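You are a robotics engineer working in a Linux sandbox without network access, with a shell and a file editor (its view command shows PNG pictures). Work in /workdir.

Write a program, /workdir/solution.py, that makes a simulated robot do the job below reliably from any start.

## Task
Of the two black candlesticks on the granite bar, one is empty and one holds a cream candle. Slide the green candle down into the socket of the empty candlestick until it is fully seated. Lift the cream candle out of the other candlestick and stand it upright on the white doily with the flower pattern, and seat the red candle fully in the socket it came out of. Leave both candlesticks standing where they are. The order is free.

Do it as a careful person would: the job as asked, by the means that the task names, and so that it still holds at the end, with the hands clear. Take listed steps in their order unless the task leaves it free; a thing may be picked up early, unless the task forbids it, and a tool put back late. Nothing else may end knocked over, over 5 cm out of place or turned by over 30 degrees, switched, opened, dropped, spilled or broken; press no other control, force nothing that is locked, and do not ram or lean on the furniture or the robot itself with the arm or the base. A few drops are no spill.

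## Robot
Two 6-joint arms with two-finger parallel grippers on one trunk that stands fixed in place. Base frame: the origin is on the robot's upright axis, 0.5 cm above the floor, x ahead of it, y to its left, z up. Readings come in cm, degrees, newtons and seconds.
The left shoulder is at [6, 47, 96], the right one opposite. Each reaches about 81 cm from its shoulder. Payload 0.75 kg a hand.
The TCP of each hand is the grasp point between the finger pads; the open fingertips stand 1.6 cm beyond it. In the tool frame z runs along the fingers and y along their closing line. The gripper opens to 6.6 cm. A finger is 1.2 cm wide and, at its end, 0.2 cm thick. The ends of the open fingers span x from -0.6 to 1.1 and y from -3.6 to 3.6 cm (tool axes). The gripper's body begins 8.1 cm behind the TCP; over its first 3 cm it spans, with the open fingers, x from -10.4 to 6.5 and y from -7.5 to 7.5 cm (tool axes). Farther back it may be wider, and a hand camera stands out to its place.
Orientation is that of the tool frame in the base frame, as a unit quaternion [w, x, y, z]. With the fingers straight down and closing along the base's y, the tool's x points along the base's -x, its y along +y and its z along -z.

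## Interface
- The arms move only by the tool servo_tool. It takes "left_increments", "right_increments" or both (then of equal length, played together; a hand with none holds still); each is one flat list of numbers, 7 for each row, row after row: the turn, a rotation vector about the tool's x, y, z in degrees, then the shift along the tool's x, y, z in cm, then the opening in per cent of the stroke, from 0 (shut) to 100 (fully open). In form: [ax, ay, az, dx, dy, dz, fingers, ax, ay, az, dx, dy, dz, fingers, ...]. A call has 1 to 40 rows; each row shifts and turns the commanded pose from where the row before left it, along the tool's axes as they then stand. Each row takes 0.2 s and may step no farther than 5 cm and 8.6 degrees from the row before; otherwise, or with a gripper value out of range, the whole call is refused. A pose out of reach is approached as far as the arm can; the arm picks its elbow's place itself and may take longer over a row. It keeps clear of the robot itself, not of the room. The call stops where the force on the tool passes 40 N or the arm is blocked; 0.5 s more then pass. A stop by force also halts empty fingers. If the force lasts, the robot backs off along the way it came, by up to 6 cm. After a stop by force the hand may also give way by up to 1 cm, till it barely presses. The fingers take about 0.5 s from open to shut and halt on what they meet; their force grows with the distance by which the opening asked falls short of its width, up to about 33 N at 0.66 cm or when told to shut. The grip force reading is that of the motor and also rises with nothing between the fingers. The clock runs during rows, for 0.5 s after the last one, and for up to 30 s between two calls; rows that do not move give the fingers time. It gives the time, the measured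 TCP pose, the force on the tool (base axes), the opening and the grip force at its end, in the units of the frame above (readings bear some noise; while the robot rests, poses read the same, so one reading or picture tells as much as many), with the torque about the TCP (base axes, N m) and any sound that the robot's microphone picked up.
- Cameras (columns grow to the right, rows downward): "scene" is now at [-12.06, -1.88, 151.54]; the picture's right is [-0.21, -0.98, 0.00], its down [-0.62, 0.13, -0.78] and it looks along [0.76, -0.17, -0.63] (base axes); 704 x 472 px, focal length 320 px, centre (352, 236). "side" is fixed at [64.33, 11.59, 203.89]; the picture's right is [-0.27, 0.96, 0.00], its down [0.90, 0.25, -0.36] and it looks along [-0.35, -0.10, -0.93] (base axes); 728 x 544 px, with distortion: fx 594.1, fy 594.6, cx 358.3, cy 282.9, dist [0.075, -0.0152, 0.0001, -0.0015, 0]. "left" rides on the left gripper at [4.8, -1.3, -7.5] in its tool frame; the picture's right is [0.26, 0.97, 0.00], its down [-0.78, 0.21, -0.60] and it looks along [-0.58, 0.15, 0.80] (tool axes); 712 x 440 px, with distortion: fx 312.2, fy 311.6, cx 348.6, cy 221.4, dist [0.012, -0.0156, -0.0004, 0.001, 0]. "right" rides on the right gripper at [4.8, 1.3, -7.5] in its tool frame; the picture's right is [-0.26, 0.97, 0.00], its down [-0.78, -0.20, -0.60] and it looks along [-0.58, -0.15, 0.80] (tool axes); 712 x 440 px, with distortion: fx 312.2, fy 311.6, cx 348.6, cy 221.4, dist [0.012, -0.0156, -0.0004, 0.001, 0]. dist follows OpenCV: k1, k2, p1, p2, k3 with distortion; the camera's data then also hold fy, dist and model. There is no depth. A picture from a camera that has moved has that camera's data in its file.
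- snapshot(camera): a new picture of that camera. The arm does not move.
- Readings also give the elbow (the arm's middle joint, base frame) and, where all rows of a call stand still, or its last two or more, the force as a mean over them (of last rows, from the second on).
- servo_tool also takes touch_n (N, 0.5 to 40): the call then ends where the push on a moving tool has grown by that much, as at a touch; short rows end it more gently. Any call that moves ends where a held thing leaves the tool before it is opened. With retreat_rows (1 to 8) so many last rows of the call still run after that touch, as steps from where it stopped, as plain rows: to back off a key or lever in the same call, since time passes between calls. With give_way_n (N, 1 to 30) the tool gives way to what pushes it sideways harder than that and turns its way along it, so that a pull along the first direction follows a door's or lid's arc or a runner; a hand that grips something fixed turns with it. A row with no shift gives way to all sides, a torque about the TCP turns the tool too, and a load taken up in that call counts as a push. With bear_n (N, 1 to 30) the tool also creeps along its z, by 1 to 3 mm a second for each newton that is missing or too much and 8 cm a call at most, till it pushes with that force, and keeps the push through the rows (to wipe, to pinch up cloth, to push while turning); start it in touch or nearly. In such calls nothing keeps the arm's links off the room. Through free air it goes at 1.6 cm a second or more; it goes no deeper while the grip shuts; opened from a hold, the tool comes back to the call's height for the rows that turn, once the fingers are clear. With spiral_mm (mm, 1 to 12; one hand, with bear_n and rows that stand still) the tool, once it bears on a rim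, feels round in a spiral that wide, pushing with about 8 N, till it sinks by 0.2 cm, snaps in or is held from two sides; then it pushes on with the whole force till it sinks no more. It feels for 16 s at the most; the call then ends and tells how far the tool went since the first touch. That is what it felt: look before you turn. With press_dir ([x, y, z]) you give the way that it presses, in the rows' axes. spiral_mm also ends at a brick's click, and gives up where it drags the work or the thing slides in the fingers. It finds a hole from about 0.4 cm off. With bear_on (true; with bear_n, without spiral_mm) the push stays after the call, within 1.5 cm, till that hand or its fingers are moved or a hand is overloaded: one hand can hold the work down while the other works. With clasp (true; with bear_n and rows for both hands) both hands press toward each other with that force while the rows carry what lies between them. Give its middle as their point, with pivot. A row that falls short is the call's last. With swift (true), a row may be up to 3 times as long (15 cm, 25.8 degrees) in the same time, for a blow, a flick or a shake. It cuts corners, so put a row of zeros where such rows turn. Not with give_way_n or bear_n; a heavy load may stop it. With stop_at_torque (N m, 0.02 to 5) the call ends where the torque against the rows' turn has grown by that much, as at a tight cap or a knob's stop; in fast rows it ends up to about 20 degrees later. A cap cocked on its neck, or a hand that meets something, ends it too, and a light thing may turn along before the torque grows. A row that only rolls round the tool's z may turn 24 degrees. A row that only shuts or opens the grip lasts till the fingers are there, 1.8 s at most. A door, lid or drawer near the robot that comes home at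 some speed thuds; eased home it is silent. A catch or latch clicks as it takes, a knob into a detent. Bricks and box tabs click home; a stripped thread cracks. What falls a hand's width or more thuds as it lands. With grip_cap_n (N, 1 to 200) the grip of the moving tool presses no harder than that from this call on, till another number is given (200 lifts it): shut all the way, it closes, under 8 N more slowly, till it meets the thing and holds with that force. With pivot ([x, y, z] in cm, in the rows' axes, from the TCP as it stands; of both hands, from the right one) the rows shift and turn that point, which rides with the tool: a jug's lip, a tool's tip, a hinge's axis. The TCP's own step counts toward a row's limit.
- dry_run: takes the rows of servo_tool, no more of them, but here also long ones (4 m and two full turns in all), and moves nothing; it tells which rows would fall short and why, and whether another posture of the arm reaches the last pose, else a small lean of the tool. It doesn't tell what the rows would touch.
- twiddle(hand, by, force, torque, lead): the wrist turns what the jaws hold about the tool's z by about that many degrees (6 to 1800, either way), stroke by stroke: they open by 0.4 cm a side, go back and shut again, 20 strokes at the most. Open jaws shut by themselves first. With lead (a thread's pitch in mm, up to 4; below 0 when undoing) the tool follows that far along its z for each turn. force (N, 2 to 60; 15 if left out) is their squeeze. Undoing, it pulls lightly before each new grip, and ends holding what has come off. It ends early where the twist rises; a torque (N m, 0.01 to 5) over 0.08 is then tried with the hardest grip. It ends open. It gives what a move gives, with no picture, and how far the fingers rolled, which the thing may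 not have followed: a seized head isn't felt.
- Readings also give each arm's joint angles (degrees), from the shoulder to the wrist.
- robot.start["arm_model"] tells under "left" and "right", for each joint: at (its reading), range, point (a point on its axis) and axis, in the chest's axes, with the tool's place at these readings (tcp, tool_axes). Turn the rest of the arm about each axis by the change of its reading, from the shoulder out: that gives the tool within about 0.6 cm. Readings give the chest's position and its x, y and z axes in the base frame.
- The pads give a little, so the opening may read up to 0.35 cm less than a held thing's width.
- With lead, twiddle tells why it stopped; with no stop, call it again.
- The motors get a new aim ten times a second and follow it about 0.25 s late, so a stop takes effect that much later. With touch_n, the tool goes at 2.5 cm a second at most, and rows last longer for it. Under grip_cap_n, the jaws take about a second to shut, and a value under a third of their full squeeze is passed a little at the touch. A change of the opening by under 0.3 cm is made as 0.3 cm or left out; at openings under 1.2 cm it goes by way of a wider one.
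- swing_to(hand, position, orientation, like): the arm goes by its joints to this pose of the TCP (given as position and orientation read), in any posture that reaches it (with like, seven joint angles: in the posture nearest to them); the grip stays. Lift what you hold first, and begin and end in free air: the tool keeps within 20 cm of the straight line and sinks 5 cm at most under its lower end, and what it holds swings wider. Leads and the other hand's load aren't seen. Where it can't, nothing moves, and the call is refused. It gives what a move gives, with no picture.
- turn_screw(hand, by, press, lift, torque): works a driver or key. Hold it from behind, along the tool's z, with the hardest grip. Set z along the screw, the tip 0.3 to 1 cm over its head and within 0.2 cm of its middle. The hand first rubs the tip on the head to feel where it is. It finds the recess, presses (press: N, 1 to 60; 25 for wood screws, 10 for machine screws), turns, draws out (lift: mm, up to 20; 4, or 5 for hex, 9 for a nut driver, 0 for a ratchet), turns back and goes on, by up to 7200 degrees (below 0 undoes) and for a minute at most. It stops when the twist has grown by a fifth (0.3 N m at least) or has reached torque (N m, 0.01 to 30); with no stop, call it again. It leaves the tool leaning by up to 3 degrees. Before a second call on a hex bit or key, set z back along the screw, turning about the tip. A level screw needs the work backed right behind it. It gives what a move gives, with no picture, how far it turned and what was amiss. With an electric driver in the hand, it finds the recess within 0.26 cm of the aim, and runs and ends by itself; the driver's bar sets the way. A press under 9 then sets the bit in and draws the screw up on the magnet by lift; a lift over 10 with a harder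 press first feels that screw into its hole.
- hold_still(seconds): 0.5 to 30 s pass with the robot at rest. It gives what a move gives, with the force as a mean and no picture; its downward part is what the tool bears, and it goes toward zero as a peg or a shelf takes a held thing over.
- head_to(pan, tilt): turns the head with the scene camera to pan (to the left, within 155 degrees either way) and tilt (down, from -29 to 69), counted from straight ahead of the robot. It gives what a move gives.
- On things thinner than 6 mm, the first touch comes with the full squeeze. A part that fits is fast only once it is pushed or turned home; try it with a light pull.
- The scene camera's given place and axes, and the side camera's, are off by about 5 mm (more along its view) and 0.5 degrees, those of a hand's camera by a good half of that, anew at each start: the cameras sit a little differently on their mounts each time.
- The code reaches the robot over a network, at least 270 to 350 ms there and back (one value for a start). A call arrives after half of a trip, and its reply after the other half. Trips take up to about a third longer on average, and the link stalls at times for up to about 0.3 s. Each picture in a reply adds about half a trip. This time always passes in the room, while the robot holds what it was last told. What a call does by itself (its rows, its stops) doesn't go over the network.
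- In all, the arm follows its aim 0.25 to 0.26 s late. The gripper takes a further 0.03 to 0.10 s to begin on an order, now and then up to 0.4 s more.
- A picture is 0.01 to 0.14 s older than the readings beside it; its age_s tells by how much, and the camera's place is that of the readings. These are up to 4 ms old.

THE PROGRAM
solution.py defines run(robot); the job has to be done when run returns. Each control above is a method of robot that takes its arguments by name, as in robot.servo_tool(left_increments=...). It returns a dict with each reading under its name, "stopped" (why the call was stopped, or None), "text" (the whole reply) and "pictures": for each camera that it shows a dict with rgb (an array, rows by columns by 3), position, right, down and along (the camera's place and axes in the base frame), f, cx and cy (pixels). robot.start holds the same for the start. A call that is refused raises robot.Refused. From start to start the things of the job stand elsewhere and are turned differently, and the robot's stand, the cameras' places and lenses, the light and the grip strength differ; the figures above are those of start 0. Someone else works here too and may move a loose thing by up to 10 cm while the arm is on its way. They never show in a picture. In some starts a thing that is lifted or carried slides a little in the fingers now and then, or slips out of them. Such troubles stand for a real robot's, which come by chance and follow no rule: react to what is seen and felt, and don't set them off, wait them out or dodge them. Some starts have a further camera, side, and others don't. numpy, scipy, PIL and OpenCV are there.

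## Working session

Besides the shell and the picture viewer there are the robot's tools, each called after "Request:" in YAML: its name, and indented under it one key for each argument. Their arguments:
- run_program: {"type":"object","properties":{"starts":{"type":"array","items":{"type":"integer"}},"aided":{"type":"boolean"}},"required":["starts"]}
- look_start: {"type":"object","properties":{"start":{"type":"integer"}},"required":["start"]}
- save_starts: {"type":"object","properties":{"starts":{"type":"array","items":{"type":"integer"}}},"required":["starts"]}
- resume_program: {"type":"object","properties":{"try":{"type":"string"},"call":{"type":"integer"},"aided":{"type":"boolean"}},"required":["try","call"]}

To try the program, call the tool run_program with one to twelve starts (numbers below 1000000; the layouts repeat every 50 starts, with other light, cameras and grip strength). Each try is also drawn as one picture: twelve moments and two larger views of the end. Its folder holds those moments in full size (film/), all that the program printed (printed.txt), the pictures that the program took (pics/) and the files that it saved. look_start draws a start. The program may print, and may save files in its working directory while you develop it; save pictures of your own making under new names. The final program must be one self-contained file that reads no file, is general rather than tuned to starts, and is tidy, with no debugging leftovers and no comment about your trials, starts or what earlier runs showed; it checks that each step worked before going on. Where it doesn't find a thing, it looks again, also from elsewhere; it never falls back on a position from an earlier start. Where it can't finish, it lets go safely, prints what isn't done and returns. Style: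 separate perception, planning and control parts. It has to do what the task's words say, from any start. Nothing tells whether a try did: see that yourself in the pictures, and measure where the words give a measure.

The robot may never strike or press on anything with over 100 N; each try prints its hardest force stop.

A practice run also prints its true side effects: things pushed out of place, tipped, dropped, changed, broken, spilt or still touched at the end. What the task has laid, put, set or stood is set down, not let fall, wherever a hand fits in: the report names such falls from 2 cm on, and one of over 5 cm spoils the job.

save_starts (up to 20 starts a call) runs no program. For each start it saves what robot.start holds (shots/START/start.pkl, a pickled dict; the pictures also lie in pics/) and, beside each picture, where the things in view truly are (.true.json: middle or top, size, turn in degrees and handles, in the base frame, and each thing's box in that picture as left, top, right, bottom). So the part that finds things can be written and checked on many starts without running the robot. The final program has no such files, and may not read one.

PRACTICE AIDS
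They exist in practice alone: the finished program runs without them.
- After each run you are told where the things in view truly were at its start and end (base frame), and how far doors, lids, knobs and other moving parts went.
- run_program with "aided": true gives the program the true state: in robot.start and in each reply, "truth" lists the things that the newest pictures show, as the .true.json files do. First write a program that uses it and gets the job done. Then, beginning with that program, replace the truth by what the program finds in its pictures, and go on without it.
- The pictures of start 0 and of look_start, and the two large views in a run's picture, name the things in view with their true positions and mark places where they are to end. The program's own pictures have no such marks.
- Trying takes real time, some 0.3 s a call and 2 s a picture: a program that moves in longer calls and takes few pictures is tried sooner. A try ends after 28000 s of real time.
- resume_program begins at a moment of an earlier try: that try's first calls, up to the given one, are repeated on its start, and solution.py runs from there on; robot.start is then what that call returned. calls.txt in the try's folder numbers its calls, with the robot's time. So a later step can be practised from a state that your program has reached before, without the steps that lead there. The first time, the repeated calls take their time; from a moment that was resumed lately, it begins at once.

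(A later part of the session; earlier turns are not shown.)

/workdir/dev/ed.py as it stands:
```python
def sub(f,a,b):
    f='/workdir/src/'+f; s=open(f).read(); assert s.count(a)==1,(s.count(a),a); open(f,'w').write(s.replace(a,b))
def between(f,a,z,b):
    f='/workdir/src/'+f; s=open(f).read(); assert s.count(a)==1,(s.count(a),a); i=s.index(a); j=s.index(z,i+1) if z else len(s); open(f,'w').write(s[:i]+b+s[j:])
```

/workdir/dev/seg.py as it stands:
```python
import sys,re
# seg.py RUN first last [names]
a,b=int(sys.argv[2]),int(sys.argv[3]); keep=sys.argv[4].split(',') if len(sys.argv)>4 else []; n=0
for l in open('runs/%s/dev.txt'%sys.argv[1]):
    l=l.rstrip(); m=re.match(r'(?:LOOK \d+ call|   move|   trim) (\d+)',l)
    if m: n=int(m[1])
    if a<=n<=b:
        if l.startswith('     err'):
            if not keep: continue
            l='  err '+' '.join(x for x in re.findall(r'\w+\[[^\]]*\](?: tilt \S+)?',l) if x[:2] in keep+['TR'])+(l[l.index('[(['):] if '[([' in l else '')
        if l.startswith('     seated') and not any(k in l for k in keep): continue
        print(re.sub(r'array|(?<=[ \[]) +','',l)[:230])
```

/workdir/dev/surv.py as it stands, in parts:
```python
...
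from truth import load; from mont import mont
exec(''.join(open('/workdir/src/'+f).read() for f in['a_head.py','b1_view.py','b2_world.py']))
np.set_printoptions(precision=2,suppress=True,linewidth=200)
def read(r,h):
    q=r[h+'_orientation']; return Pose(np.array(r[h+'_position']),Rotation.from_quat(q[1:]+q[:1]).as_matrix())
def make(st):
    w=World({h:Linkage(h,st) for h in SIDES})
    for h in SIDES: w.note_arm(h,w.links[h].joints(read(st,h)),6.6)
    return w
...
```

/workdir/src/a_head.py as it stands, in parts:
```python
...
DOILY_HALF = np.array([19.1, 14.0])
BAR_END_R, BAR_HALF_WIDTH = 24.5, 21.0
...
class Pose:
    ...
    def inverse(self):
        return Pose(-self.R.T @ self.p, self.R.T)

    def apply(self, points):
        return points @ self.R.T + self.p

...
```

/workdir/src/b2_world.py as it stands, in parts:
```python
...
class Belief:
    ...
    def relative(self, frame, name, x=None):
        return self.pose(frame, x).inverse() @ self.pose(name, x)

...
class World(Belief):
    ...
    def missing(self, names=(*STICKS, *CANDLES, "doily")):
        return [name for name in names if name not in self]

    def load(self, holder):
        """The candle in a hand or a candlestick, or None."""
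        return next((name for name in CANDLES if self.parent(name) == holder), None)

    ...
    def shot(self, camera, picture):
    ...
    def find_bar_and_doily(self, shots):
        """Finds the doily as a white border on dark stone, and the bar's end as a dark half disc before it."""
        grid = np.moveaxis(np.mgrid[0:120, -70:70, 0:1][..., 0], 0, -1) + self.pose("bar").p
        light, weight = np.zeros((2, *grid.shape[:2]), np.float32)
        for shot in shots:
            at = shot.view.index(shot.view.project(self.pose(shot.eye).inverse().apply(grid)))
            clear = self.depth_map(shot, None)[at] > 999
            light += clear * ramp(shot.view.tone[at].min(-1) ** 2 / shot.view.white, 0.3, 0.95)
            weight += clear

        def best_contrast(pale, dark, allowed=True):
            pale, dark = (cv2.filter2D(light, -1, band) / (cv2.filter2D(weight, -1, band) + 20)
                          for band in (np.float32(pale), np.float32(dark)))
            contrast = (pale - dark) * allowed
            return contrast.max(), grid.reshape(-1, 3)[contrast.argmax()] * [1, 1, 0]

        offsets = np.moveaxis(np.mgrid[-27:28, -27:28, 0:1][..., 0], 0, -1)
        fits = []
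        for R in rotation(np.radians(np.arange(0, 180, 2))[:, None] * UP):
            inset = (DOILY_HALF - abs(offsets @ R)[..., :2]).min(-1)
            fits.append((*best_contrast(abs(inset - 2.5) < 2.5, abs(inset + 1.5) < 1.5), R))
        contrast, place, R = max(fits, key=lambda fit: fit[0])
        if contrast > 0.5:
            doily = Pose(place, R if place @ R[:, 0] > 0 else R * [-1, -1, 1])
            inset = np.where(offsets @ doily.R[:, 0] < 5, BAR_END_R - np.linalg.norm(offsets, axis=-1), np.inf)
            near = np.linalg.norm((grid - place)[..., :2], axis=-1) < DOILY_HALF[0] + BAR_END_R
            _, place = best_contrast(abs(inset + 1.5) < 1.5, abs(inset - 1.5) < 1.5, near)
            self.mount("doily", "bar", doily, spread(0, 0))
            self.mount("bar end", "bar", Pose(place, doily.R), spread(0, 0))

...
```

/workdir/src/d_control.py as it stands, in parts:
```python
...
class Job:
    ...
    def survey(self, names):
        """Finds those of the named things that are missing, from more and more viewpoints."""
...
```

```bash
cd /workdir && python3 dev/seg.py 012_start15 0 130 | grep -v '^   move\|^   trim' | cut -c1-190 | head -150
```

```text
LOOK 0 call 1 t=0 gr/sc 0.62, gr/sc 0.57, gr/sc 0.40, fi/sc 0.47, fi/sc 0.43, fi/sc 0.42, se/sc 0.44, se/sc 0.15, se/sc 0.17, re/sc 0.72, re/sc 0.71, re/sc 0.69
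PLAN cream right cost 0.04 [54. 50.] [36. 50.] bar [53. -33. 87.48] axes [0. 0. 1.] [0. 0. 1.]
 route risk 0.15
 move 2 r 17 to [33.8 -20.9 122.8] off [-0.25 -0.04 0.05] ++-+-- F19
LOOK 1 call 4 t=8 fi/ri 0.83, fi/sc 0.65, se/ri 0.63, se/sc 0.51, gr/ri 0.66, gr/sc 0.68, cr/ri 0.65, cr/sc 0.36, re/sc 0.76
 route risk 0.15
 move 5 r 6 to [33.8 -11. 123.3] off [0.11 -0.05 0.07] ++-+-- F15
LOOK 2 call 6 t=14 fi/ri 0.82, cr/ri 0.81, se/ri 0.40
 move 7 r 1 to [35.6 -8.8 119.7] off [0.02 -0.01 -0. ] ++++-+ F9
LOOK 3 call 8 t=17 cr/ri 0.83, fi/ri 0.86, se/ri 0.51
 move 9 r 1 to [35.8 -8.6 119.3] off [0.13 -0.03 -0.18] +++--+ F6
 move 10 r 1 to [37.5 -6.4 116.2] off [0.04 -0.13 0.03] +++--+ F9
LOOK 4 call 11 t=21 cr/ri 0.78, se/ri 0.39, fi/ri 0.82
 grip True 5.25
 move 13 r 1 to [37.5 -6.5 116.9] off [-0.05 0.19 -0.26] ++--++ F21
 move 14 r 1 to [37.5 -6.5 118.2] off [0.05 0.02 -0.1 ] ++--++ F18
 move 15 r 1 to [37.5 -6.5 120.2] off [-0.08 0.02 0.17] ++--++ F25
LOOK 5 call 16 t=29 cr/ri 0.74, fi/ri 0.77, se/ri 0.70
 held [-0.02 0.05 3.74] pitch 49.7 roll 0.4 [([0.09, -0.03, 4.18])]
 route inset -30 risk 0.12
 move 17 r 6 to [53. -32.9 95.2] off [-0.17 -0.16 0.11] -+-+-- F13
LOOK 6 call 19 t=38 cr/ri 0.74, fi/sc 0.67, se/sc 0.54, gr/sc 0.70, re/sc 0.77
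 held [-0.02 0.05 3.74] pitch 49.7 roll 0.4 []
 move 20 r 1 to [53. -32.9 93.8] off [0.03 -0.13 0.23] ++++-- F6
 move 21 r 1 to [53. -33. 93.2] off [0.08 -0.14 0.06] ++++-- F6
LOOK 7 call 22 t=42 cr/ri 0.73
 held [-0.02 0.06 3.75] pitch 49.8 roll 0.5 []
 move 23 r 1 to [53.1 -33.1 92.9] off [0.03 -0.02 -0.01] ++++-- F6
 move 24 r 1 to [53.1 -33.1 92.5] off [0.06 0.02 0.01] ++++-- F5
 move 25 r 1 to [53.1 -33.1 92.1] off [-0.02 -0. 0.02] ++++-- F6
 move 26 r 1 to [53.1 -33.1 91.7] off [-0.01 0. 0. ] ++++-- F6
 move 27 r 1 to [53.1 -33.1 91.3] off [0.1 0.01 -0.03] ++++-- F6
 move 28 r 1 to [53.1 -33.1 90.9] off [0.09 0.03 0.11] ++++-- F7
 move 29 r 1 to [53.1 -33.1 90.5] off [0.18 0.01 0.48] ++++-- F10
 grip False 6.6
 move 31 r 1 to [48.4 -36.4 97.8] off [0.14 0.04 0.3 ] --+-++ F15
LOOK 8 call 32 t=60 cr/ri 0.36
PLAN green right cost 1.91 [-6. 26.] [42. 26.] first candlestick [56.67 -2.5 112.41] axes [0. 0. 1.] [0. 0. 1.]
 route risk 0.08
 move 33 r 25 to [24.4 -5. 97.1] off [0.05 -0.09 -0.45] -+-++- F14
LOOK 9 call 35 t=67 se/ri 0.68, se/sc 0.52, fi/ri 0.73, fi/sc 0.66, re/ri 0.71, re/sc 0.77, gr/ri 0.70, gr/sc 0.70, cr/sc 0.46
 route risk 0.06
 move 36 r 6 to [28.6 5.2 95.1] off [-0.13 -0.24 -0.68] -++--+ F23
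LOOK 10 call 37 t=72 fi/ri 0.58, se/ri 0.71, gr/ri 0.03, gr/ri 0.67, re/ri 0.65, cr/ri 0.37
## Setback: the green candle isn't as planned for
PLAN green right cost 2.01 [-0. 26.] [42. 26.] first candlestick [56.61 -2.57 112.4 ] axes [0. 0. 1.] [0. 0. 1.]
 route risk 0.06
 move 38 r 6 to [33.3 7.4 95.1] off [0.07 0.16 0.01] -+---- F24
LOOK 11 call 39 t=76 fi/ri 0.68, gr/ri 0.76, se/ri 0.59
 move 40 r 1 to [37.3 7.4 93.1] off [-0.05 0.15 0.08] -+---- F24
LOOK 12 call 41 t=79 fi/ri 0.68, gr/ri 0.58, se/ri 0.47
 move 42 r 1 to [37.7 7.4 92.9] off [0.07 0.05 0.09] -++--+ F7
 move 43 r 1 to [41.5 7.4 91.1] off [-0.04 0.06 -0.05] -+---- F27
LOOK 13 call 44 t=83 fi/ri 0.77, gr/ri 0.50
 grip True 5.15
 move 46 r 1 to [41.6 7.7 91.8] off [0.02 -0.03 -0.27] ---++- F10
 move 47 r 1 to [41.6 7.7 93.1] off [0.02 -0. -0.01] ---++- F10
 move 48 r 1 to [41.6 7.7 95.1] off [0.06 0.01 -0.02] ---++- F10
LOOK 14 call 49 t=91 fi/ri 0.67, gr/ri 0.51
 held [0.13 0.01 3.84] pitch 25.1 roll -0.1 []
 route inset -41 risk 2.27
 move 50 r 6 to [56.7 -2.4 120.2] off [-0.24 -0. 0.05] -+-++- F35
LOOK 15 call 52 t=100 gr/ri 0.62, fi/sc 0.69, se/sc 0.54, re/sc 0.77, cr/sc 0.46
 held [0.63 -0.01 3.93] pitch 28.0 roll -0.3 [([-0.5 , -0.2 , 3.94])]
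 move 53 r 1 to [57.1 -2.1 118.9] off [-0.08 0.06 0. ] -+-++- F35
 move 54 r 1 to [57.1 -2.1 118.3] off [-0.05 -0.07 0.48] --++-- F39
 move 55 r 1 to [57.1 -2.1 118.3] off [0. -0.05 0.22] --++-- F39
LOOK 16 call 56 t=106 gr/ri 0.69
 held [0.74 -0.01 3.92] pitch 29.1 roll -0.2 [([-0.02, -0.07, 2.22])]
 route inset -29 risk 0.82
 move 57 r 6 to [53.9 -17.3 116.5] off [-0.19 -0.54 -0.6 ] ++-+-- F16
LOOK 17 call 59 t=116 fi/ri 0.54, fi/sc 0.66, gr/ri 0.59, se/sc 0.54, re/sc 0.78, cr/sc 0.46
 held [0.96 -0.05 4.05] pitch 30.1 roll -1.6 []
 route inset -20 risk 24.12
## Setback: no clear way for the right hand
PLAN green right cost 2.70 [41. 26.] [-0. 30.] bar [78. -30. 87.24] axes [-0.07 -0.03 1. ] [0. 0. 1.]
 route inset -12 risk 0.61
 move 60 r 6 to [79. -30.1 95.3] off [-0.06 0.18 -0.65] -+--++ F32
LOOK 18 call 62 t=124 se/sc 0.54, gr/ri 0.62, fi/sc 0.66, re/sc 0.78, cr/sc 0.47
 held [1.03 0.04 3.99] pitch 31.5 roll -0.9 []
 move 63 r 1 to [79. -30. 93.8] off [-0.03 -0.1 -0.24] -+-++- F31
 move 64 r 1 to [79. -30. 93.2] off [0.02 -0.06 0.11] ++---+ F21
LOOK 19 call 65 t=128 gr/ri 0.63
 held [1.05 0.04 3.97] pitch 31.9 roll -0.9 []
 move 66 r 1 to [79.1 -30. 92.9] off [0.04 0.05 -0.08] +++--+ F9
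 move 67 r 1 to [79.1 -30. 92.5] off [0.07 0.02 -0.18] +++--+ F5
 move 68 r 1 to [79.1 -30. 92.1] off [0.01 -0.1 0.27] +-+--+ F24
 move 69 r 1 to [79.1 -30. 91.7] off [-0.01 -0. -0.28] +++--+ F8
 move 70 r 1 to [79.1 -30. 91.3] off [-0.01 0.06 0.2 ] +-+--+ F10
 move 71 r 1 to [79.1 -30. 90.9] off [-0.01 -0.04 0.28] +++--+ F21
 move 72 r 1 to [79.1 -30. 90.5] off [0.05 -0.04 0.68] ++---+ F24
 grip False 6.6
 move 74 r 1 to [71.4 -30.1 95.9] off [-0.12 -0.18 0.81] +-+--+ F23
LOOK 20 call 75 t=146 gr/ri 0.74
PLAN green right cost 1.38 [30. 26.] [42. 26.] first candlestick [56.6 -2.54 112.38] axes [0. 0. 1.] [0. 0. 1.]
 route risk 0.26
 move 76 r 6 to [71.1 -34.2 95.1] off [0.1 -0.04 -0.24] -+++-- F4
LOOK 21 call 77 t=150 gr/ri 0.70
 move 78 r 1 to [74.5 -32.1 93.1] off [-0.09 -0.1 -0.33] ++--++ F20
LOOK 22 call 79 t=153 gr/ri 0.65
 move 80 r 1 to [74.9 -31.9 92.9] off [0.03 -0.11 -0.04] ++--++ F21
 move 81 r 1 to [78.2 -30. 91.1] off [-0.02 -0.14 -0.05] ++--++ F24
LOOK 23 call 82 t=158 gr/ri 0.57
 grip True 5.21
 move 84 r 1 to [78.2 -30. 91.7] off [-0.01 0.06 0.05] +---++ F9
 move 85 r 1 to [78.2 -30. 93. ] off [0.03 0.08 0.11] +---++ F9
 move 86 r 1 to [78.2 -30. 95. ] off [0.03 0.12 0.16] +---++ F10
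LOOK 24 call 87 t=165 gr/ri 0.68
 held [0.11 0.07 3.76] pitch 26.7 roll -0.1 []
 route inset -14 risk 3.28
 move 88 r 6 to [56.7 -2.5 120.1] off [-0.15 0.46 -0.77] ++--++ F36
LOOK 25 call 90 t=174 fi/sc 0.71, gr/ri 0.65, se/sc 0.55, re/sc 0.77, cr/sc 0.48
 held [0.17 0.06 4.18] pitch 29.1 roll -0.3 [([-0.09, 0.53, 2.81])]
 move 91 r 1 to [56.8 -2.5 119.2] off [-0.09 0.34 -0.15] -+--++ F33
 move 92 r 1 to [56.8 -2.4 118.6] off [-0.3 -0.01 0.53] --++-- F38
 move 93 r 1 to [56.8 -2.4 118.6] off [-0.11 0.08 0.07] --++-- F39
 trim 94 [0.11 -0.1 -0.07]
 trim 95 [-0.07 0.14 -0.09]
 trim 96 [-0.1 0.21 -0.17]
 move 97 r 1 to [56.7 -2.5 118.6] off [0.05 -0.19 0.2 ] +-+--+ F36
 trim 98 [-0.07 0.18 -0.2 ]
LOOK 26 call 99 t=185 gr/ri 0.73
 held [0.25 0.12 4.5 ] pitch 31.8 roll -0.2 [([0.16, -0.13, 1.85])]
 route inset -29 risk 0.81
 move 100 r 6 to [53.9 -17.4 116.5] off [-0.06 -0.41 -0.47] ++---+ F18
LOOK 27 call 102 t=195 fi/ri 0.56, fi/sc 0.66, gr/ri 0.70, se/sc 0.54, re/sc 0.78, cr/sc 0.46
 held [0.24 0.12 4.49] pitch 32.2 roll -0.2 []
 route inset -21 risk 27.94
## Setback: no clear way for the right hand
PLAN green right cost 2.59 [41. 26.] [-6. 34.] bar [78. -36. 87.23] axes [-0.08 -0.07 0.99] [0. 0. 1.]
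 route inset -12 risk 0.17
 move 103 r 6 to [78.3 -36. 95.7] off [0.13 0.07 -0.34] -+--++ F31
LOOK 28 call 105 t=204 se/sc 0.54, gr/ri 0.62, fi/sc 0.66, re/sc 0.77, cr/sc 0.47
 held [0.27 0.14 4.77] pitch 34.3 roll -0.2 []
 move 106 r 1 to [78.3 -36. 94.6] off [-0.03 0.05 -0.04] -+-++- F21
 move 107 r 1 to [78.3 -36.1 94. ] off [-0.08 -0.08 -0.07] -++--+ F9
LOOK 29 call 108 t=208 gr/ri 0.68
 held [0.17 0.13 4.79] pitch 34.0 roll -0.1 []
 move 109 r 1 to [78.2 -36.1 93.5] off [0.07 -0.11 0.05] -++--+ F8
 move 110 r 1 to [78.2 -36.1 93.1] off [-0.02 -0.18 -0.25] +++--+ F10
 move 111 r 1 to [78.2 -36.1 92.7] off [0.03 -0.12 -0.11] ++-+-- F20
 move 112 r 1 to [78.2 -36.1 92.3] off [-0.1 -0.15 -0.28] +++--+ F4
 move 113 r 1 to [78.2 -36.1 91.9] off [0.02 -0.12 0.22] ++-+-+ F8
 move 114 r 1 to [78.2 -36.1 91.5] off [0.02 -0.16 0.5 ] +++--+ F16
 grip False 6.6
 move 116 r 1 to [70.8 -35.6 97.1] off [-0.06 -0.29 0.79] +-+--+ F22
LOOK 30 call 117 t=223 gr/ri 0.77
PLAN green right cost 1.49 [-12. 26.] [42. 26.] first candlestick [56.59 -2.56 112.37] axes [0. 0. 1.] [0. 0. 1.]
 route risk 0.48
 move 118 r 6 to [70.2 -34.7 95.1] off [-0.09 0.01 -0.28] +++--+ F6
```

```bash
cd /workdir/dev && python3 - <<'E'
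from ed import *
sub('b2_world.py','''            near = np.linalg.norm((grid - place)[..., :2], axis=-1) < DOILY_HALF[0] + BAR_END_R
            _, place = best_contrast(abs(inset + 1.5) < 1.5, abs(inset - 1.5) < 1.5, near)
''','''            along, across, _ = np.moveaxis(doily.inverse().apply(grid), -1, 0)
            before = abs(along + DOILY_HALF[0] + BAR_END_R / 3) < BAR_END_R / 3
            in_line = abs(across) < BAR_HALF_WIDTH - DOILY_HALF[1]
            _, place = best_contrast(abs(inset + 1.5) < 1.5, abs(inset - 1.5) < 1.5, before & in_line)
''')
E
cd ..; ls runs/012_start15/pics | head -5; cat runs/012_start15/pics/$(ls runs/012_start15/pics | head -1) | head -c 600; cat dev/off.py | head -40
```

```text
000_left.json
000_left.png
000_right.json
000_right.png
000_scene.json
{"position": [25.26, 45.75, 123.29], "right": [-0.2554, 0.9669, 0.0007], "down": [0.7807, 0.2058, 0.59], "along": [0.5703, 0.1513, -0.8074], "f": 312.2, "cx": 348.6, "cy": 221.4, "fy": 311.6, "dist": [0.012, -0.0156, -0.0004, 0.001, 0], "model": "radial", "age_s": 0.047}import sys; sys.path.insert(0,'/workdir/dev')
from runs import *; from mont import mont
exec(''.join(open('/workdir/old/'+f).read() for f in['a_head.py','b1_view.py','c_plan.py']))
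np.set_printoptions(precision=2,suppress=True,linewidth=200)
def read(r,h):
    q=r[h+'_orientation']; return Pose(np.array(r[h+'_position']),Rotation.from_quat(q[1:]+q[:1]).as_matrix())
def fingers(tool,w):
    f=np.array([(1.1,-.3,2.1),(-1,-.3,2.1),(1.1,.6,2.1),(2.6,-.3,-4.3),(3.2,-.3,-5.6),(-2.2,-.3,-6.5),(2.6,2.2,-4.3),(3.2,2.2,-5.6),(-2.2,2.2,-6.5),(2,0,-7.5)])
    return [tool.apply((f+[0,w/2,0])*[1,s,1]) for s in(1,-1)]
def twisted(cam,x,c): R=rotation(x[3:]); return Pose(c+R@(cam.p-c)+x[:3],R@cam.R)
def outlines(v,cam,bodies,hid,spacing=3):
    out=[]; h=hid.copy()
    for b in sorted(bodies,key=lambda b:np.linalg.norm((b.foot-cam.p)[:2])-(b.shape is CANDLE_SHAPE)):
        P,px,n=v.outline(cam,b,h,spacing)
        if b.shape is CANDLE_SHAPE and b.foot[2]>105: k=P[:,2]>b.foot[2]+2.2; P,px,n=P[k],px[k],n[k]
        out.append((b,P,px,n)); h|=cv2.dilate(v.silhouette(cam,b),np.ones((5,5)))
    return out
def refine(v,cam0,c,sig,x,bodies,hid,reaches=(6,4,3,2,1.5,1.2,1.2)):
    for reach in reaches:
        cam=twisted(cam0,x,c); O=outlines(v,cam,bodies,hid); P,px,n=[np.concatenate([o[i] for o in O]) for i in(1,2,3)]
        if len(P)<10: return x,0,None,O
        e,d=v.nearest_edges(px,n,reach)
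        g=np.stack([((v.project(cam,P+.001*a)-px)*n).sum(1)/.001 for a in np.eye(3)],1); J=-np.c_[g,np.cross(P-c,g)]
        dx=np.zeros(6)
        for it in range(4):
            w=d/(1+((e-J@dx)/(.5*reach))**2)**2/2
            H=(J.T*w)@J+np.diag(1/sig**2); dx=np.linalg.solve(H,(J.T*w)@e-x/sig**2)
        x=x+dx
    return x,(d*np.exp(-.5*(e/.6)**2)).sum()/(len(e)+30),np.linalg.inv(H),O
def search(v,cam0,c,sig,bodies,hid):
    gx,gy=[cv2.Sobel(v.tone,cv2.CV_32F,*o)/8 for o in((1,0),(0,1))]; maps=[]
    for a in np.arange(8)*np.pi/8:
        m=np.maximum(np.linalg.norm(gx*np.cos(a)+gy*np.sin(a),axis=2)-np.linalg.norm(gy*np.cos(a)-gx*np.sin(a),axis=2),0).astype(np.float32); m=m*m/(m*m+.4); m[hid>0]=.1
        maps.append(cv2.GaussianBlur(cv2.dilate(m,np.ones((7,7))),(0,0),2))
    rng=np.random.default_rng(0); X=rng.standard_normal((6000,6))*sig*[.5,.5,.5,.8,.8,.8]; sc=[]
    v2=View.__new__(View); v2.__dict__=dict(v.__dict__); v2.centre=v.centre+60; v2.height+=120; v2.width+=120; v2.valid=np.ones((v2.height,v2.width),np.uint8)
    O=outlines(v2,cam0,bodies,v2.valid*0,7); P,px,n=[np.concatenate([o[i] for o in O]) for i in(1,2,3)]
    if len(P)<10: return None
    b=np.round(np.arctan2(n[:,1],n[:,0])/np.pi*8).astype(int)%8; maps=np.pad(np.array(maps),((0,0),(1,1),(1,1)),constant_values=.2)
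    R=rotation(X[:,3:]); Q=(P[None]-c-X[:,None,:3])@R+c; uv=np.round(v.project(cam0,Q)).astype(int)+1
```

```bash
cd /workdir && cat > dev/barend.py <<'E'
import sys,glob,json,pickle
exec(open('/workdir/dev/surv.py').read().split("if __name__")[0])
from PIL import Image
cv2.setNumThreads(1)
for d in sorted(glob.glob('runs/01[02]*'))+['shots/1']:
    if d.startswith('runs'):
        st=pickle.load(open(d+'/log.pkl','rb'))[0][2]
    else: st=load(1)[0]
    for f in sorted(glob.glob(d+'/pics/*_scene.png'))[:2]:
        p=json.load(open(f[:-4]+'.json')); p['rgb']=np.array(Image.open(f).convert('RGB'))
        w=make(st); w.survey([w.shot('scene',p)])
        print(f,w.missing(),w.relative('doily','bar end').p[:2].round())
E
python3 dev/barend.py
```

```text
runs/010_start1/pics/000_scene.png [] [-28.   1.]
runs/010_start1/pics/004_scene.png [] [-28.   1.]
runs/010_start10/pics/000_scene.png [] [-28.   1.]
runs/010_start10/pics/004_scene.png [] [-27.   2.]
runs/010_start3/pics/000_scene.png [] [-28.   1.]
runs/010_start3/pics/004_scene.png [] [-27.   2.]
runs/010_start4/pics/000_scene.png [] [-27.   0.]
runs/010_start4/pics/004_scene.png [] [-27.   0.]
runs/010_start5/pics/000_scene.png [] [-27.   1.]
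runs/010_start5/pics/004_scene.png [] [-27.   1.]
runs/010_start6/pics/000_scene.png [] [-26.   2.]
runs/010_start6/pics/004_scene.png [] [-26.   2.]
runs/010_start8/pics/000_scene.png [] [-27.  -0.]
runs/010_start8/pics/004_scene.png [] [-27.   1.]
runs/010_start9/pics/000_scene.png [] [-26.   1.]
runs/010_start9/pics/004_scene.png [] [-26.   1.]
runs/012_start0/pics/000_scene.png ['red'] [-27.   1.]
runs/012_start0/pics/001_scene.png ['red'] [-27.   1.]
runs/012_start15/pics/000_scene.png [] [-26.   2.]
runs/012_start15/pics/001_scene.png [] [-26.   2.]
runs/012_start17/pics/000_scene.png [] [-27.   4.]
runs/012_start17/pics/001_scene.png [] [-27.   0.]
runs/012_start29/pics/000_scene.png [] [-27.   1.]
runs/012_start29/pics/001_scene.png [] [-27.   1.]
shots/1/pics/000_scene.png [] [-28.   1.]
```

```bash
cd /workdir && python3 dev/seg.py 012_start15 118 400 gr,fi | grep -v '^   trim' | cut -c1-170 | head -120
```

```text
 move 118 r 6 to [70.2 -34.7 95.1] off [-0.09 0.01 -0.28] +++--+ F6
LOOK 31 call 119 t=227 gr/ri 0.72
 err fi[-0.31 0.35 0.46] gr[-0.02 0.34 0.46]
 move 120 r 1 to [74. -35.5 93.1] off [-0.17 0.2 -0.25] -+-+-- F20
LOOK 32 call 121 t=230 gr/ri 0.76
 err fi[-0.31 0.34 0.46] gr[-0.04 0.34 0.47]
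 move 122 r 1 to [74.4 -35.6 92.9] off [-0.06 0.01 -0.12] -+-+-- F21
 move 123 r 1 to [78.1 -36.4 91. ] off [0.13 0.22 -0.19] -+-++- F24
LOOK 33 call 124 t=234 gr/ri 0.66
 err fi[-0.31 0.34 0.47] gr[-0.04 0.34 0.47]
 trim 125 [-0.14 -0.23 0.17]
 grip True 5.12
 move 127 r 1 to [78.2 -36.5 91.6] off [-0.02 0.05 0.77] +--++- F7
 move 128 r 1 to [78.2 -36.5 92.9] off [-0.02 -0.07 -0.24] +--++- F9
 move 129 r 1 to [78.2 -36.5 94.9] off [0.05 -0.04 -0.22] +--++- F11
LOOK 34 call 130 t=244 gr/ri 0.73
 err fi[-0.31 0.36 0.59] gr[-0.11 0.35 0.24] tilt 0/0
 held [0.17 -0.04 5. ] pitch 26.4 roll 0.8 []
 route inset -14 risk 10.80
 move 131 r 6 to [56.7 -2.4 121.5] off [0.32 0.01 -0.52] ++--++ F15
LOOK 35 call 133 t=252 se/sc 0.54, gr/ri 0.73, fi/sc 0.69, re/sc 0.77, cr/sc 0.41
 err fi[-0.31 0.36 0.59] gr[-0.22 0.22 0.6 ] tilt 1/1 TRUE[0.2 0.1 3.45]
 held [0.19 -0.04 5.02] pitch 26.3 roll 0.8 [([0.27, -0.08, 3.46])]
 move 134 r 1 to [56.7 -2.4 120.1] off [-0.17 -0.21 0.63] +-++-+ F38
 move 135 r 1 to [56.7 -2.5 119.5] off [-0.01 -0.06 0.29] +-++-+ F38
LOOK 36 call 136 t=257 gr/ri 0.74
 err fi[-0.31 0.36 0.59] gr[-0.24 0.18 0.53] tilt 1/1 TRUE[-0.1 0.1 2.35]
 held [0.19 -0.04 5.02] pitch 26.4 roll 0.9 [([-0.01, -0.05, 2.29])]
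 route inset -28 risk 0.75
 move 137 r 6 to [53.9 -17.3 116.6] off [-0.28 -0.25 -0.27] ++-+-- F17
LOOK 37 call 139 t=266 fi/ri 0.65, fi/sc 0.65, se/sc 0.54, gr/ri 0.69, re/sc 0.78, cr/sc 0.45
 err fi[-0.31 0.35 0.58] gr[-0.19 0.25 0.47] tilt 1/1
 held [0.3 -0.07 5.05] pitch 27.4 roll 0.5 []
 route inset -17 risk 15.54
## Setback: no clear way for the right hand
PLAN green right cost 0.98 [41. 26.] [42. 26.] first candlestick [56.59 -2.55 112.48] axes [-0.01 -0.02 1. ] [0. 0. 1.]
 route inset -17 risk 15.54
## Setback: no clear way for the right hand
PLAN green right cost 0.60 [41. 26.] [30. 26.] bar [78. -30. 87.33] axes [-0.01 -0.02 1. ] [0. 0. 1.]
 route inset -12 risk 0.32
 move 140 r 6 to [78.3 -29.9 96.4] off [0.09 -0.12 -0.4 ] -+--++ F27
LOOK 38 call 142 t=274 se/sc 0.54, fi/sc 0.65, gr/ri 0.80, re/sc 0.78, cr/sc 0.45
 err fi[-0.31 0.35 0.58] gr[-0.11 0.37 0.49] tilt 0/0
 held [0.29 -0.08 5.05] pitch 27.4 roll 0.4 []
 move 143 r 1 to [78.3 -29.9 95. ] off [0.08 -0.06 0.09] -+++-- F8
 move 144 r 1 to [78.3 -29.9 94.4] off [0.03 -0.05 0.02] -+++-- F8
LOOK 39 call 145 t=279 gr/ri 0.79
 err fi[-0.31 0.35 0.58] gr[-0.17 0.33 0.5 ] tilt 0/0
 held [0.28 -0.07 5.05] pitch 27.2 roll 0.3 []
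 move 146 r 1 to [78.3 -29.9 94. ] off [0.02 0.02 0.01] -+++-- F7
 move 147 r 1 to [78.3 -29.9 93.6] off [0.05 0.01 0.06] -+++-- F8
 move 148 r 1 to [78.3 -29.9 93.2] off [-0.03 -0.01 -0.03] -+++-- F7
 move 149 r 1 to [78.3 -29.9 92.8] off [-0.01 -0.01 0.04] -+++-- F8
 move 150 r 1 to [78.3 -29.9 92.4] off [0.03 -0.01 0.08] -+++-- F7
 move 151 r 1 to [78.3 -29.9 92. ] off [0.07 -0.02 0.28] -+++-- F19
 move 152 r 1 to [78.3 -29.9 91.6] off [0.08 -0.02 0.69] -+++-- F8
 grip False 6.6
 move 154 r 1 to [71.4 -33.9 96.4] off [0.06 -0.01 1.08] --+++- F22
LOOK 40 call 155 t=296 gr/ri 0.77
 err fi[-0.31 0.37 0.58] gr[-0.19 0.43 0.58]
PLAN green right cost 1.52 [30. 26.] [42. 26.] first candlestick [56.59 -2.53 112.48] axes [0. 0. 1.] [0. 0. 1.]
 route risk 0.26
 move 156 r 6 to [71.1 -34.1 95.2] off [0.03 -0.2 -0.24] -+++-- F7
LOOK 41 call 157 t=300 gr/ri 0.72
 err fi[-0.31 0.37 0.58] gr[-0.19 0.43 0.57]
 move 158 r 1 to [74.6 -32.1 93.2] off [-0.12 -0.17 -0.29] ++---+ F19
LOOK 42 call 159 t=303 gr/ri 0.67
 err fi[-0.31 0.36 0.57] gr[-0.2 0.43 0.57]
 move 160 r 1 to [75. -31.9 93. ] off [0.05 -0.05 -0.18] ++---+ F21
 move 161 r 1 to [78.3 -30. 91.1] off [0.04 0.04 -0. ] ++--++ F26
LOOK 43 call 162 t=307 gr/ri 0.64
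 err fi[-0.31 0.37 0.58] gr[-0.15 0.45 0.57]
 grip True 5.15
 move 164 r 1 to [78.3 -29.8 91.9] off [-0.07 0.03 0.27] +---++ F10
 move 165 r 1 to [78.3 -29.8 93.2] off [-0.06 0.07 -0.02] +---++ F10
 move 166 r 1 to [78.3 -29.8 95.2] off [0.06 0.04 0.01] +---++ F10
LOOK 44 call 167 t=315 gr/ri 0.68
 err fi[-0.31 0.36 0.58] gr[-0.15 0.35 0.51] tilt 1/0
 held [0.18 0.09 3.85] pitch 26.0 roll -0.0 []
 route inset -14 risk 2.81
 move 168 r 6 to [56.7 -2.4 120.3] off [-0.14 0.45 -0.68] ++--++ F34
LOOK 45 call 170 t=323 fi/sc 0.71, gr/ri 0.51, se/sc 0.55, re/sc 0.78, cr/sc 0.42
 err fi[-0.3 0.37 0.58] gr[-0.14 0.32 0.5 ] tilt 2/4 TRUE[-0.6 0.2 3.25]
 held [0.57 0.32 3.98] pitch 28.7 roll -0.2 [([-0.36, 0.2 , 3.18])]
 move 171 r 1 to [57.1 -2.1 119.1] off [-0.15 0.22 -0.21] -+--++ F33
 move 172 r 1 to [57.1 -2.1 118.5] off [-0.3 0.04 0.6 ] --++-- F37
 move 173 r 1 to [57.1 -2.1 118.5] off [-0.05 -0.01 0.07] --++-- F40
LOOK 46 call 174 t=329 gr/ri 0.65
 err fi[-0.3 0.37 0.58] gr[-0.27 0.26 0.51] tilt 2/2 TRUE[-0.2 0. 2.15]
 held [0.71 0.41 3.94] pitch 30.5 roll -0.2 [([-0.11, -0.03, 2.08])]
 route inset -29 risk 0.88
 move 175 r 6 to [53.9 -17.3 116.6] off [0.2 -0.26 -0.3 ] ++-+-- F18
LOOK 47 call 177 t=338 fi/ri 0.58, fi/sc 0.65, gr/ri 0.69, se/sc 0.54, re/sc 0.78, cr/sc 0.46
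 err fi[-0.3 0.36 0.58] gr[-0.26 0.36 0.56] tilt 6/6
 held [0.91 0.47 3.95] pitch 32.0 roll -2.2 []
 route inset -23 risk 31.65
## Setback: no clear way for the right hand
PLAN green right cost 0.54 [41. 26.] [-6. 34.] bar [78. -36. 87.33] axes [-0.1 -0.04 0.99] [0. 0. 1.]
 route inset -12 risk 0.37
 move 178 r 6 to [79. -36.2 95.3] off [-0.12 -0.27 -0.46] -+--++ F32
LOOK 48 call 180 t=346 se/sc 0.53, fi/sc 0.66, gr/ri 0.69, re/sc 0.77, cr/sc 0.45
 err fi[-0.3 0.36 0.58] gr[0.01 0.42 0.5 ] tilt 4/4
 held [1.07 0.66 4.01] pitch 35.7 roll -0.2 []
 move 181 r 1 to [79.3 -36.1 93.9] off [0.02 -0.2 -0.21] ++-++- F35
 move 182 r 1 to [79.3 -36.1 93.3] off [0. -0.08 -0.33] +++--+ F22
 move 183 r 1 to [79.3 -36.1 93.3] off [0.1 -0.01 0.28] ++-++- F35
LOOK 49 call 184 t=352 gr/ri 0.74
 err fi[-0.3 0.36 0.58] gr[0.03 0.39 0.57] tilt 0/0
 held [1.09 0.66 3.99] pitch 36.2 roll -0.3 []
 move 185 r 1 to [79.4 -36.1 93.2] off [-0.01 -0.01 -0.39] +++--+ F13
 move 186 r 1 to [79.4 -36.1 92.8] off [-0.02 0.02 0.01] -+-++- F35
 move 187 r 1 to [79.4 -36.1 92.4] off [-0.11 -0.02 -0.45] -++--+ F3
 move 188 r 1 to [79.4 -36.1 92. ] off [-0.11 -0.02 -0.05] -+-++- F16
 move 189 r 1 to [79.4 -36.1 91.6] off [0.02 0.11 0.46] -+-+-- F10
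 grip False 6.6
 move 191 r 1 to [72.2 -35.3 97.4] off [-0.23 0.12 1.05] +-+--+ F25
LOOK 50 call 192 t=365 gr/ri 0.81
 err fi[-0.31 0.37 0.57] gr[0.09 0.35 0.57]
PLAN red right cost 0.03 [6. 46.] [54. 46.] second candlestick [37.31 -6.51 112.44] axes [0. 0. 1.] [0. 0. 1.]
 route risk 0.15
```

```bash
cd /workdir && python3 dev/ov.py runs/012_start15 15,16,17 2; cat dev/ov.py
```

```text
import sys,glob,cv2,os,numpy as np; sys.path.insert(0,'/workdir/dev'); from mont import mont
d=sys.argv[1]; idx=eval('np.r_[%s]'%sys.argv[2]); ims=[]
for i in idx:
    for f in sorted(glob.glob('%s/o%03d_*.jpg'%(d,i))):
        im=cv2.imread(f); cv2.putText(im,os.path.basename(f)[1:-4],(10,30),0,1,(0,255,0),2); ims.append(im)
c=int(sys.argv[3]) if len(sys.argv)>3 else 3
cv2.imwrite('/workdir/dev/m.png',mont(ims,c,1440//c,890//c))
```

View /workdir/dev/m.png

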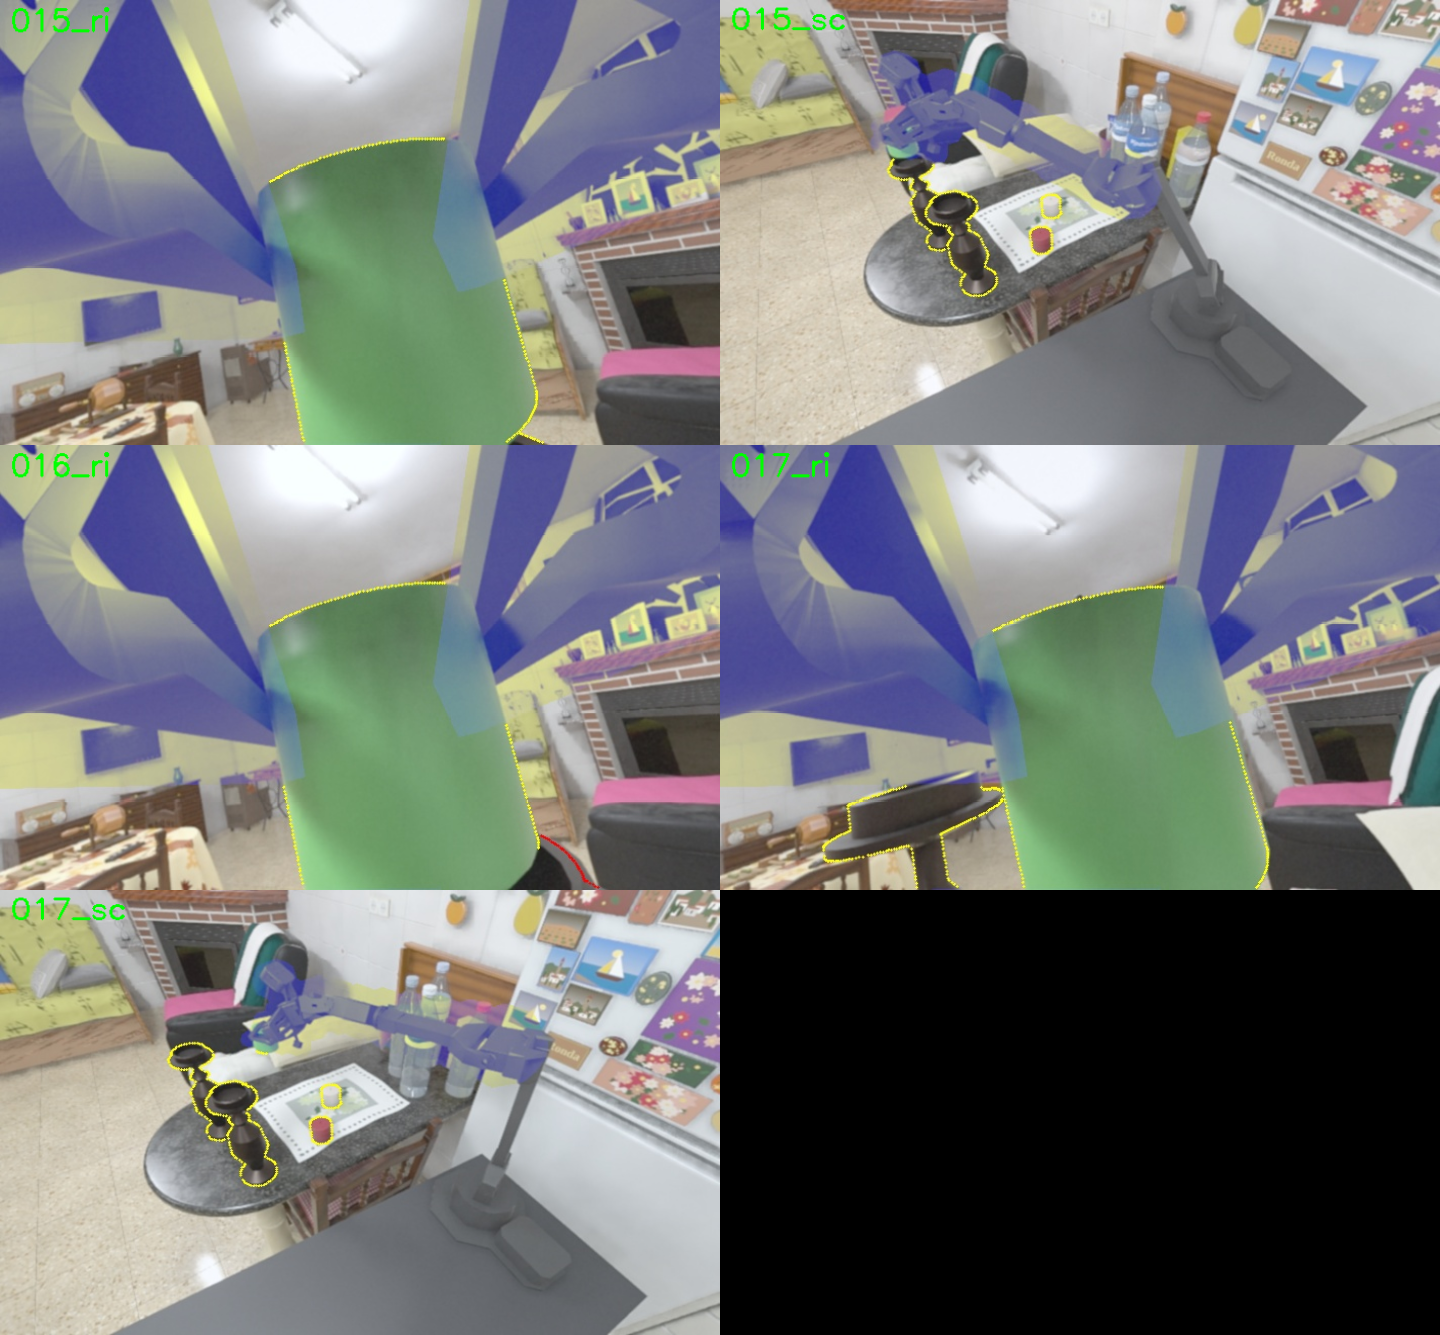

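```bash
cd /workdir && for r in 012_start17 012_start29 012_start15 010_start3; do echo == $r; grep -E '^PLAN|held|grip|##' runs/$r/dev.txt | grep -v 'no safe way' | sed -E 's/array//g; s/ +/ /g' | cut -c1-90 | awk '/^PLAN/{p=$0; next} /grip True/{print p} {print}' | head -64; done
```

```text
== 012_start17
PLAN cream right cost 0.08 [48. 50.] [60. 50.] bar [ 65. -26. 87.77] axes [0. 0. 1.] [0. 0
 grip True 5.26
 held [-0.06 0.03 3.86] pitch 49.4 roll -0.1 [([ 0.18, -0.01, 3.89])]
 held [-0.04 0.01 3.87] pitch 49.5 roll -0.2 []
 held [-0.04 0.01 3.86] pitch 49.2 roll -0.3 []
 grip False 6.55
PLAN green right cost 2.68 [-6. 26.] [66. 26.] first candlestick [ 54.1 -3.69 112.38] axes
 grip True 5.12
 held [0.23 0.01 3.87] pitch 26.4 roll -0.7 []
 held [0.22 0.02 3.89] pitch 26.0 roll -0.4 [([-0.36, 0.1 , 4.22])]
 held [0.2 0.03 3.91] pitch 26.0 roll -0.4 [([-0.03, 0.04, 2.24])]
 held [0.21 0. 3.91] pitch 25.9 roll -0.5 [([ 0. , -0.17, 0.04])]
 grip False 6.61
PLAN red right cost 0.03 [48. 50.] [48. 50.] second candlestick [ 43.3 -9.18 112.25] axes 
 grip True 5.24
 held [0.05 0.11 3.67] pitch 49.0 roll 1.0 []
 held [0.08 0.08 3.65] pitch 48.7 roll 0.1 [([-0.27, 0.23, 3.73])]
 held [0.09 0.09 3.64] pitch 48.5 roll 0.1 [([-0. , 0.01, 2. ])]
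 held [0.08 0.13 3.67] pitch 49.1 roll 0.9 [([ 0.04, -0.16, 0.09])]
 grip False 6.61
## Not done: the green candle isn't in its place
## end t=181 cpu=31
== 012_start29
PLAN cream right cost 0.06 [54. 54.] [42. 54.] bar [ 63. -18. 86.36] axes [0. 0. 1.] [0. 0
 grip True 5.25
 held [0.12 0.11 3.65] pitch 53.8 roll -0.0 [([0.1 , 0.06, 3.97])]
 held [0.11 0.09 3.65] pitch 53.3 roll -0.2 []
 held [0.14 0.09 3.64] pitch 53.6 roll -0.6 []
 grip False 6.55
PLAN green left cost 2.15 [-66. 46.] [-42. 46.] first candlestick [ 48.53 10.09 111.62] ax
 grip True 5.26
## Setback: stopped in row 5 (left hand): the held thing left the tool; the commanded pose
 grip False 6.56
PLAN green left cost 2.17 [-66. 46.] [-42. 46.] first candlestick [ 49.24 10.1 111.69] axe
 grip True 5.26
 held [ 0.05 -0.11 4.05] pitch 47.4 roll 0.2 []
 held [ 0.08 -0.13 4.37] pitch 48.2 roll 0.4 [([-0.1 , 0.47, 3.85])]
 held [ 0.05 -0.14 4.43] pitch 49.4 roll -0.0 [([0.05, 0.15, 1.87])]
 held [ 0.05 -0.15 4.45] pitch 49.8 roll 0.0 [([ 0.01, -0.03, 1.91])]
 held [ 0.04 -0.14 4.44] pitch 49.6 roll -0.0 [([-0.18, -0.03, 1.41])]
## Setback: the green candle catches on the socket's rim
 held [ 0.01 -0.08 4.92] pitch 48.6 roll -0.1 [([-0.17, 0.03, 3.39])]
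 held [ 0.58 -0.56 5.57] pitch 53.4 roll 1.8 [([-0.3 , 0.04, 1.25])]
 held [ 0.25 -0.32 5.65] pitch 52.6 roll 1.0 [([ 0.32, -0.11, 1.86])]
 held [ 0.14 -0.25 5.67] pitch 52.1 roll 0.4 [([0.1 , 0.05, 1.95])]
 held [ 0.06 -0.12 5.88] pitch 50.6 roll 0.1 [([0.02, 0.05, 0.02])]
 grip False 6.6
PLAN red right cost 0.03 [54. 50.] [54. 50.] second candlestick [ 34.08 -6.43 111.86] axes
 grip True 5.24
 held [0.11 0.11 3.76] pitch 49.9 roll -0.1 []
 held [0.12 0.13 4.16] pitch 50.7 roll 0.5 [([ 0.07, -0.32, 3.71])]
 held [0.18 0.19 4.22] pitch 52.6 roll 0.3 [([0.03, 0.02, 2.02])]
 held [0.21 0.22 4.24] pitch 53.3 roll 0.2 [([-0.12, 0.1 , 0.15])]
 grip False 6.6
## Done: the green and red candles are seated and the cream one stands on the doily.
## end t=249 cpu=34
== 012_start15
PLAN cream right cost 0.04 [54. 50.] [36. 50.] bar [ 53. -33. 87.48] axes [0. 0. 1.] [0. 0
 grip True 5.25
 held [-0.02 0.05 3.74] pitch 49.7 roll 0.4 [([ 0.09, -0.03, 4.18])]
 held [-0.02 0.05 3.74] pitch 49.7 roll 0.4 []
 held [-0.02 0.06 3.75] pitch 49.8 roll 0.5 []
 grip False 6.6
## Setback: the green candle isn't as planned for
PLAN green right cost 2.01 [-0. 26.] [42. 26.] first candlestick [ 56.61 -2.57 112.4 ] axe
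 grip True 5.15
 held [0.13 0.01 3.84] pitch 25.1 roll -0.1 []
 held [ 0.63 -0.01 3.93] pitch 28.0 roll -0.3 [([-0.5 , -0.2 , 3.94])]
 held [ 0.74 -0.01 3.92] pitch 29.1 roll -0.2 [([-0.02, -0.07, 2.22])]
 held [ 0.96 -0.05 4.05] pitch 30.1 roll -1.6 []
## Setback: no clear way for the right hand
 held [1.03 0.04 3.99] pitch 31.5 roll -0.9 []
 held [1.05 0.04 3.97] pitch 31.9 roll -0.9 []
 grip False 6.6
PLAN green right cost 1.38 [30. 26.] [42. 26.] first candlestick [ 56.6 -2.54 112.38] axes
 grip True 5.21
 held [0.11 0.07 3.76] pitch 26.7 roll -0.1 []
 held [0.17 0.06 4.18] pitch 29.1 roll -0.3 [([-0.09, 0.53, 2.81])]
 held [0.25 0.12 4.5 ] pitch 31.8 roll -0.2 [([ 0.16, -0.13, 1.85])]
 held [0.24 0.12 4.49] pitch 32.2 roll -0.2 []
## Setback: no clear way for the right hand
 held [0.27 0.14 4.77] pitch 34.3 roll -0.2 []
 held [0.17 0.13 4.79] pitch 34.0 roll -0.1 []
 grip False 6.6
PLAN green right cost 1.49 [-12. 26.] [42. 26.] first candlestick [ 56.59 -2.56 112.37] ax
 grip True 5.12
 held [ 0.17 -0.04 5. ] pitch 26.4 roll 0.8 []
 held [ 0.19 -0.04 5.02] pitch 26.3 roll 0.8 [([ 0.27, -0.08, 3.46])]
 held [ 0.19 -0.04 5.02] pitch 26.4 roll 0.9 [([-0.01, -0.05, 2.29])]
 held [ 0.3 -0.07 5.05] pitch 27.4 roll 0.5 []
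## Setback: no clear way for the right hand
## Setback: no clear way for the right hand
 held [ 0.29 -0.08 5.05] pitch 27.4 roll 0.4 []
 held [ 0.28 -0.07 5.05] pitch 27.2 roll 0.3 []
 grip False 6.6
PLAN green right cost 1.52 [30. 26.] [42. 26.] first candlestick [ 56.59 -2.53 112.48] axe
 grip True 5.15
 held [0.18 0.09 3.85] pitch 26.0 roll -0.0 []
 held [0.57 0.32 3.98] pitch 28.7 roll -0.2 [([-0.36, 0.2 , 3.18])]
 held [0.71 0.41 3.94] pitch 30.5 roll -0.2 [([-0.11, -0.03, 2.08])]
 held [0.91 0.47 3.95] pitch 32.0 roll -2.2 []
## Setback: no clear way for the right hand
 held [1.07 0.66 4.01] pitch 35.7 roll -0.2 []
 held [1.09 0.66 3.99] pitch 36.2 roll -0.3 []
 grip False 6.6
PLAN red right cost 0.03 [ 6. 46.] [54. 46.] second candlestick [ 37.31 -6.51 112.44] axes
 grip True 5.25
 held [0.06 0.02 3.65] pitch 46.2 roll 0.1 []
 held [0.08 0.01 3.65] pitch 46.2 roll 0.1 [([ 0.08, -0.07, 3.98])]
 held [0.1 0.02 3.66] pitch 46.3 roll 0.0 [([0.11, 0.05, 1.9 ])]
 held [0.1 0.02 3.66] pitch 46.3 roll 0.1 [([0.15, 0.08, 0.08])]
 grip False 6.6
PLAN green right cost 1.63 [-12. 26.] [48. 26.] first candlestick [ 56.61 -2.56 112.39] ax
 grip True 5.21
 held [ 0.17 -0.07 3.74] pitch 25.3 roll -0.7 []
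 held [ 0.19 -0.08 4.17] pitch 27.9 roll -0.5 [([0.47, 0.17, 3.02])]
 held [ 0.26 -0.06 4.19] pitch 28.7 roll -0.1 [([-0.03, -0.01, 2.11])]
 held [ 0.19 -0.08 4.18] pitch 28.3 roll -0.6 []
## Setback: no clear way for the right hand
 held [ 0.27 -0.13 4.15] pitch 29.9 roll -1.5 []
 held [ 0.25 -0.08 4.16] pitch 29.2 roll -0.7 []
== 010_start3
PLAN green left cost 1.44 [-67. 30.] [-36. 30.] [ 55.75 11.49 112.28]
 grip True 5.19
 held [ 0.02 -0.24 3.74] pitch 29.8 roll -0.7 []
 held [ 0.04 -0.23 3.74] pitch 29.7 roll -0.6 []
 held [ 0.04 -0.24 3.75] pitch 29.7 roll -0.6 [([0.07, 0.14, 3.64])]
 held [ 0.06 -0.22 3.75] pitch 29.7 roll -0.5 [([ 0.03, -0.06, 1.91])]
 held [ 0.06 -0.21 3.75] pitch 29.7 roll -0.5 [([0.05, 0.11, 0.04])]
 grip False 6.59
PLAN cream right cost 0.15 [57. 42.] [45. 42.] [ 68.08 -15.84 86.64]
 grip True 5.25
 held [0.19 0.27 3.69] pitch 42.0 roll -0.2 [([0.03, 0.25, 4.38])]
 held [0.17 0.28 3.69] pitch 41.8 roll 0.2 []
 grip False 6.59
PLAN red right cost 0.03 [ 9. 46.] [57. 46.] [ 35.3 -2.39 111.68]
 grip True 5.28
 held [0.17 0.03 3.65] pitch 45.9 roll -0.8 []
 held [0.14 0.02 3.65] pitch 45.8 roll -0.5 []
 held [0.14 0.02 3.65] pitch 45.9 roll -0.6 [([ 0.09, -0.01, 3.6 ])]
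 held [0.14 0.02 3.65] pitch 45.7 roll -0.6 [([-0. , 0.07, 2.06])]
 held [0.09 0.03 3.65] pitch 44.9 roll -0.5 [([-0.03, 0.05, 0.06])]
 grip False 6.59
## end t=220 cpu=25
```

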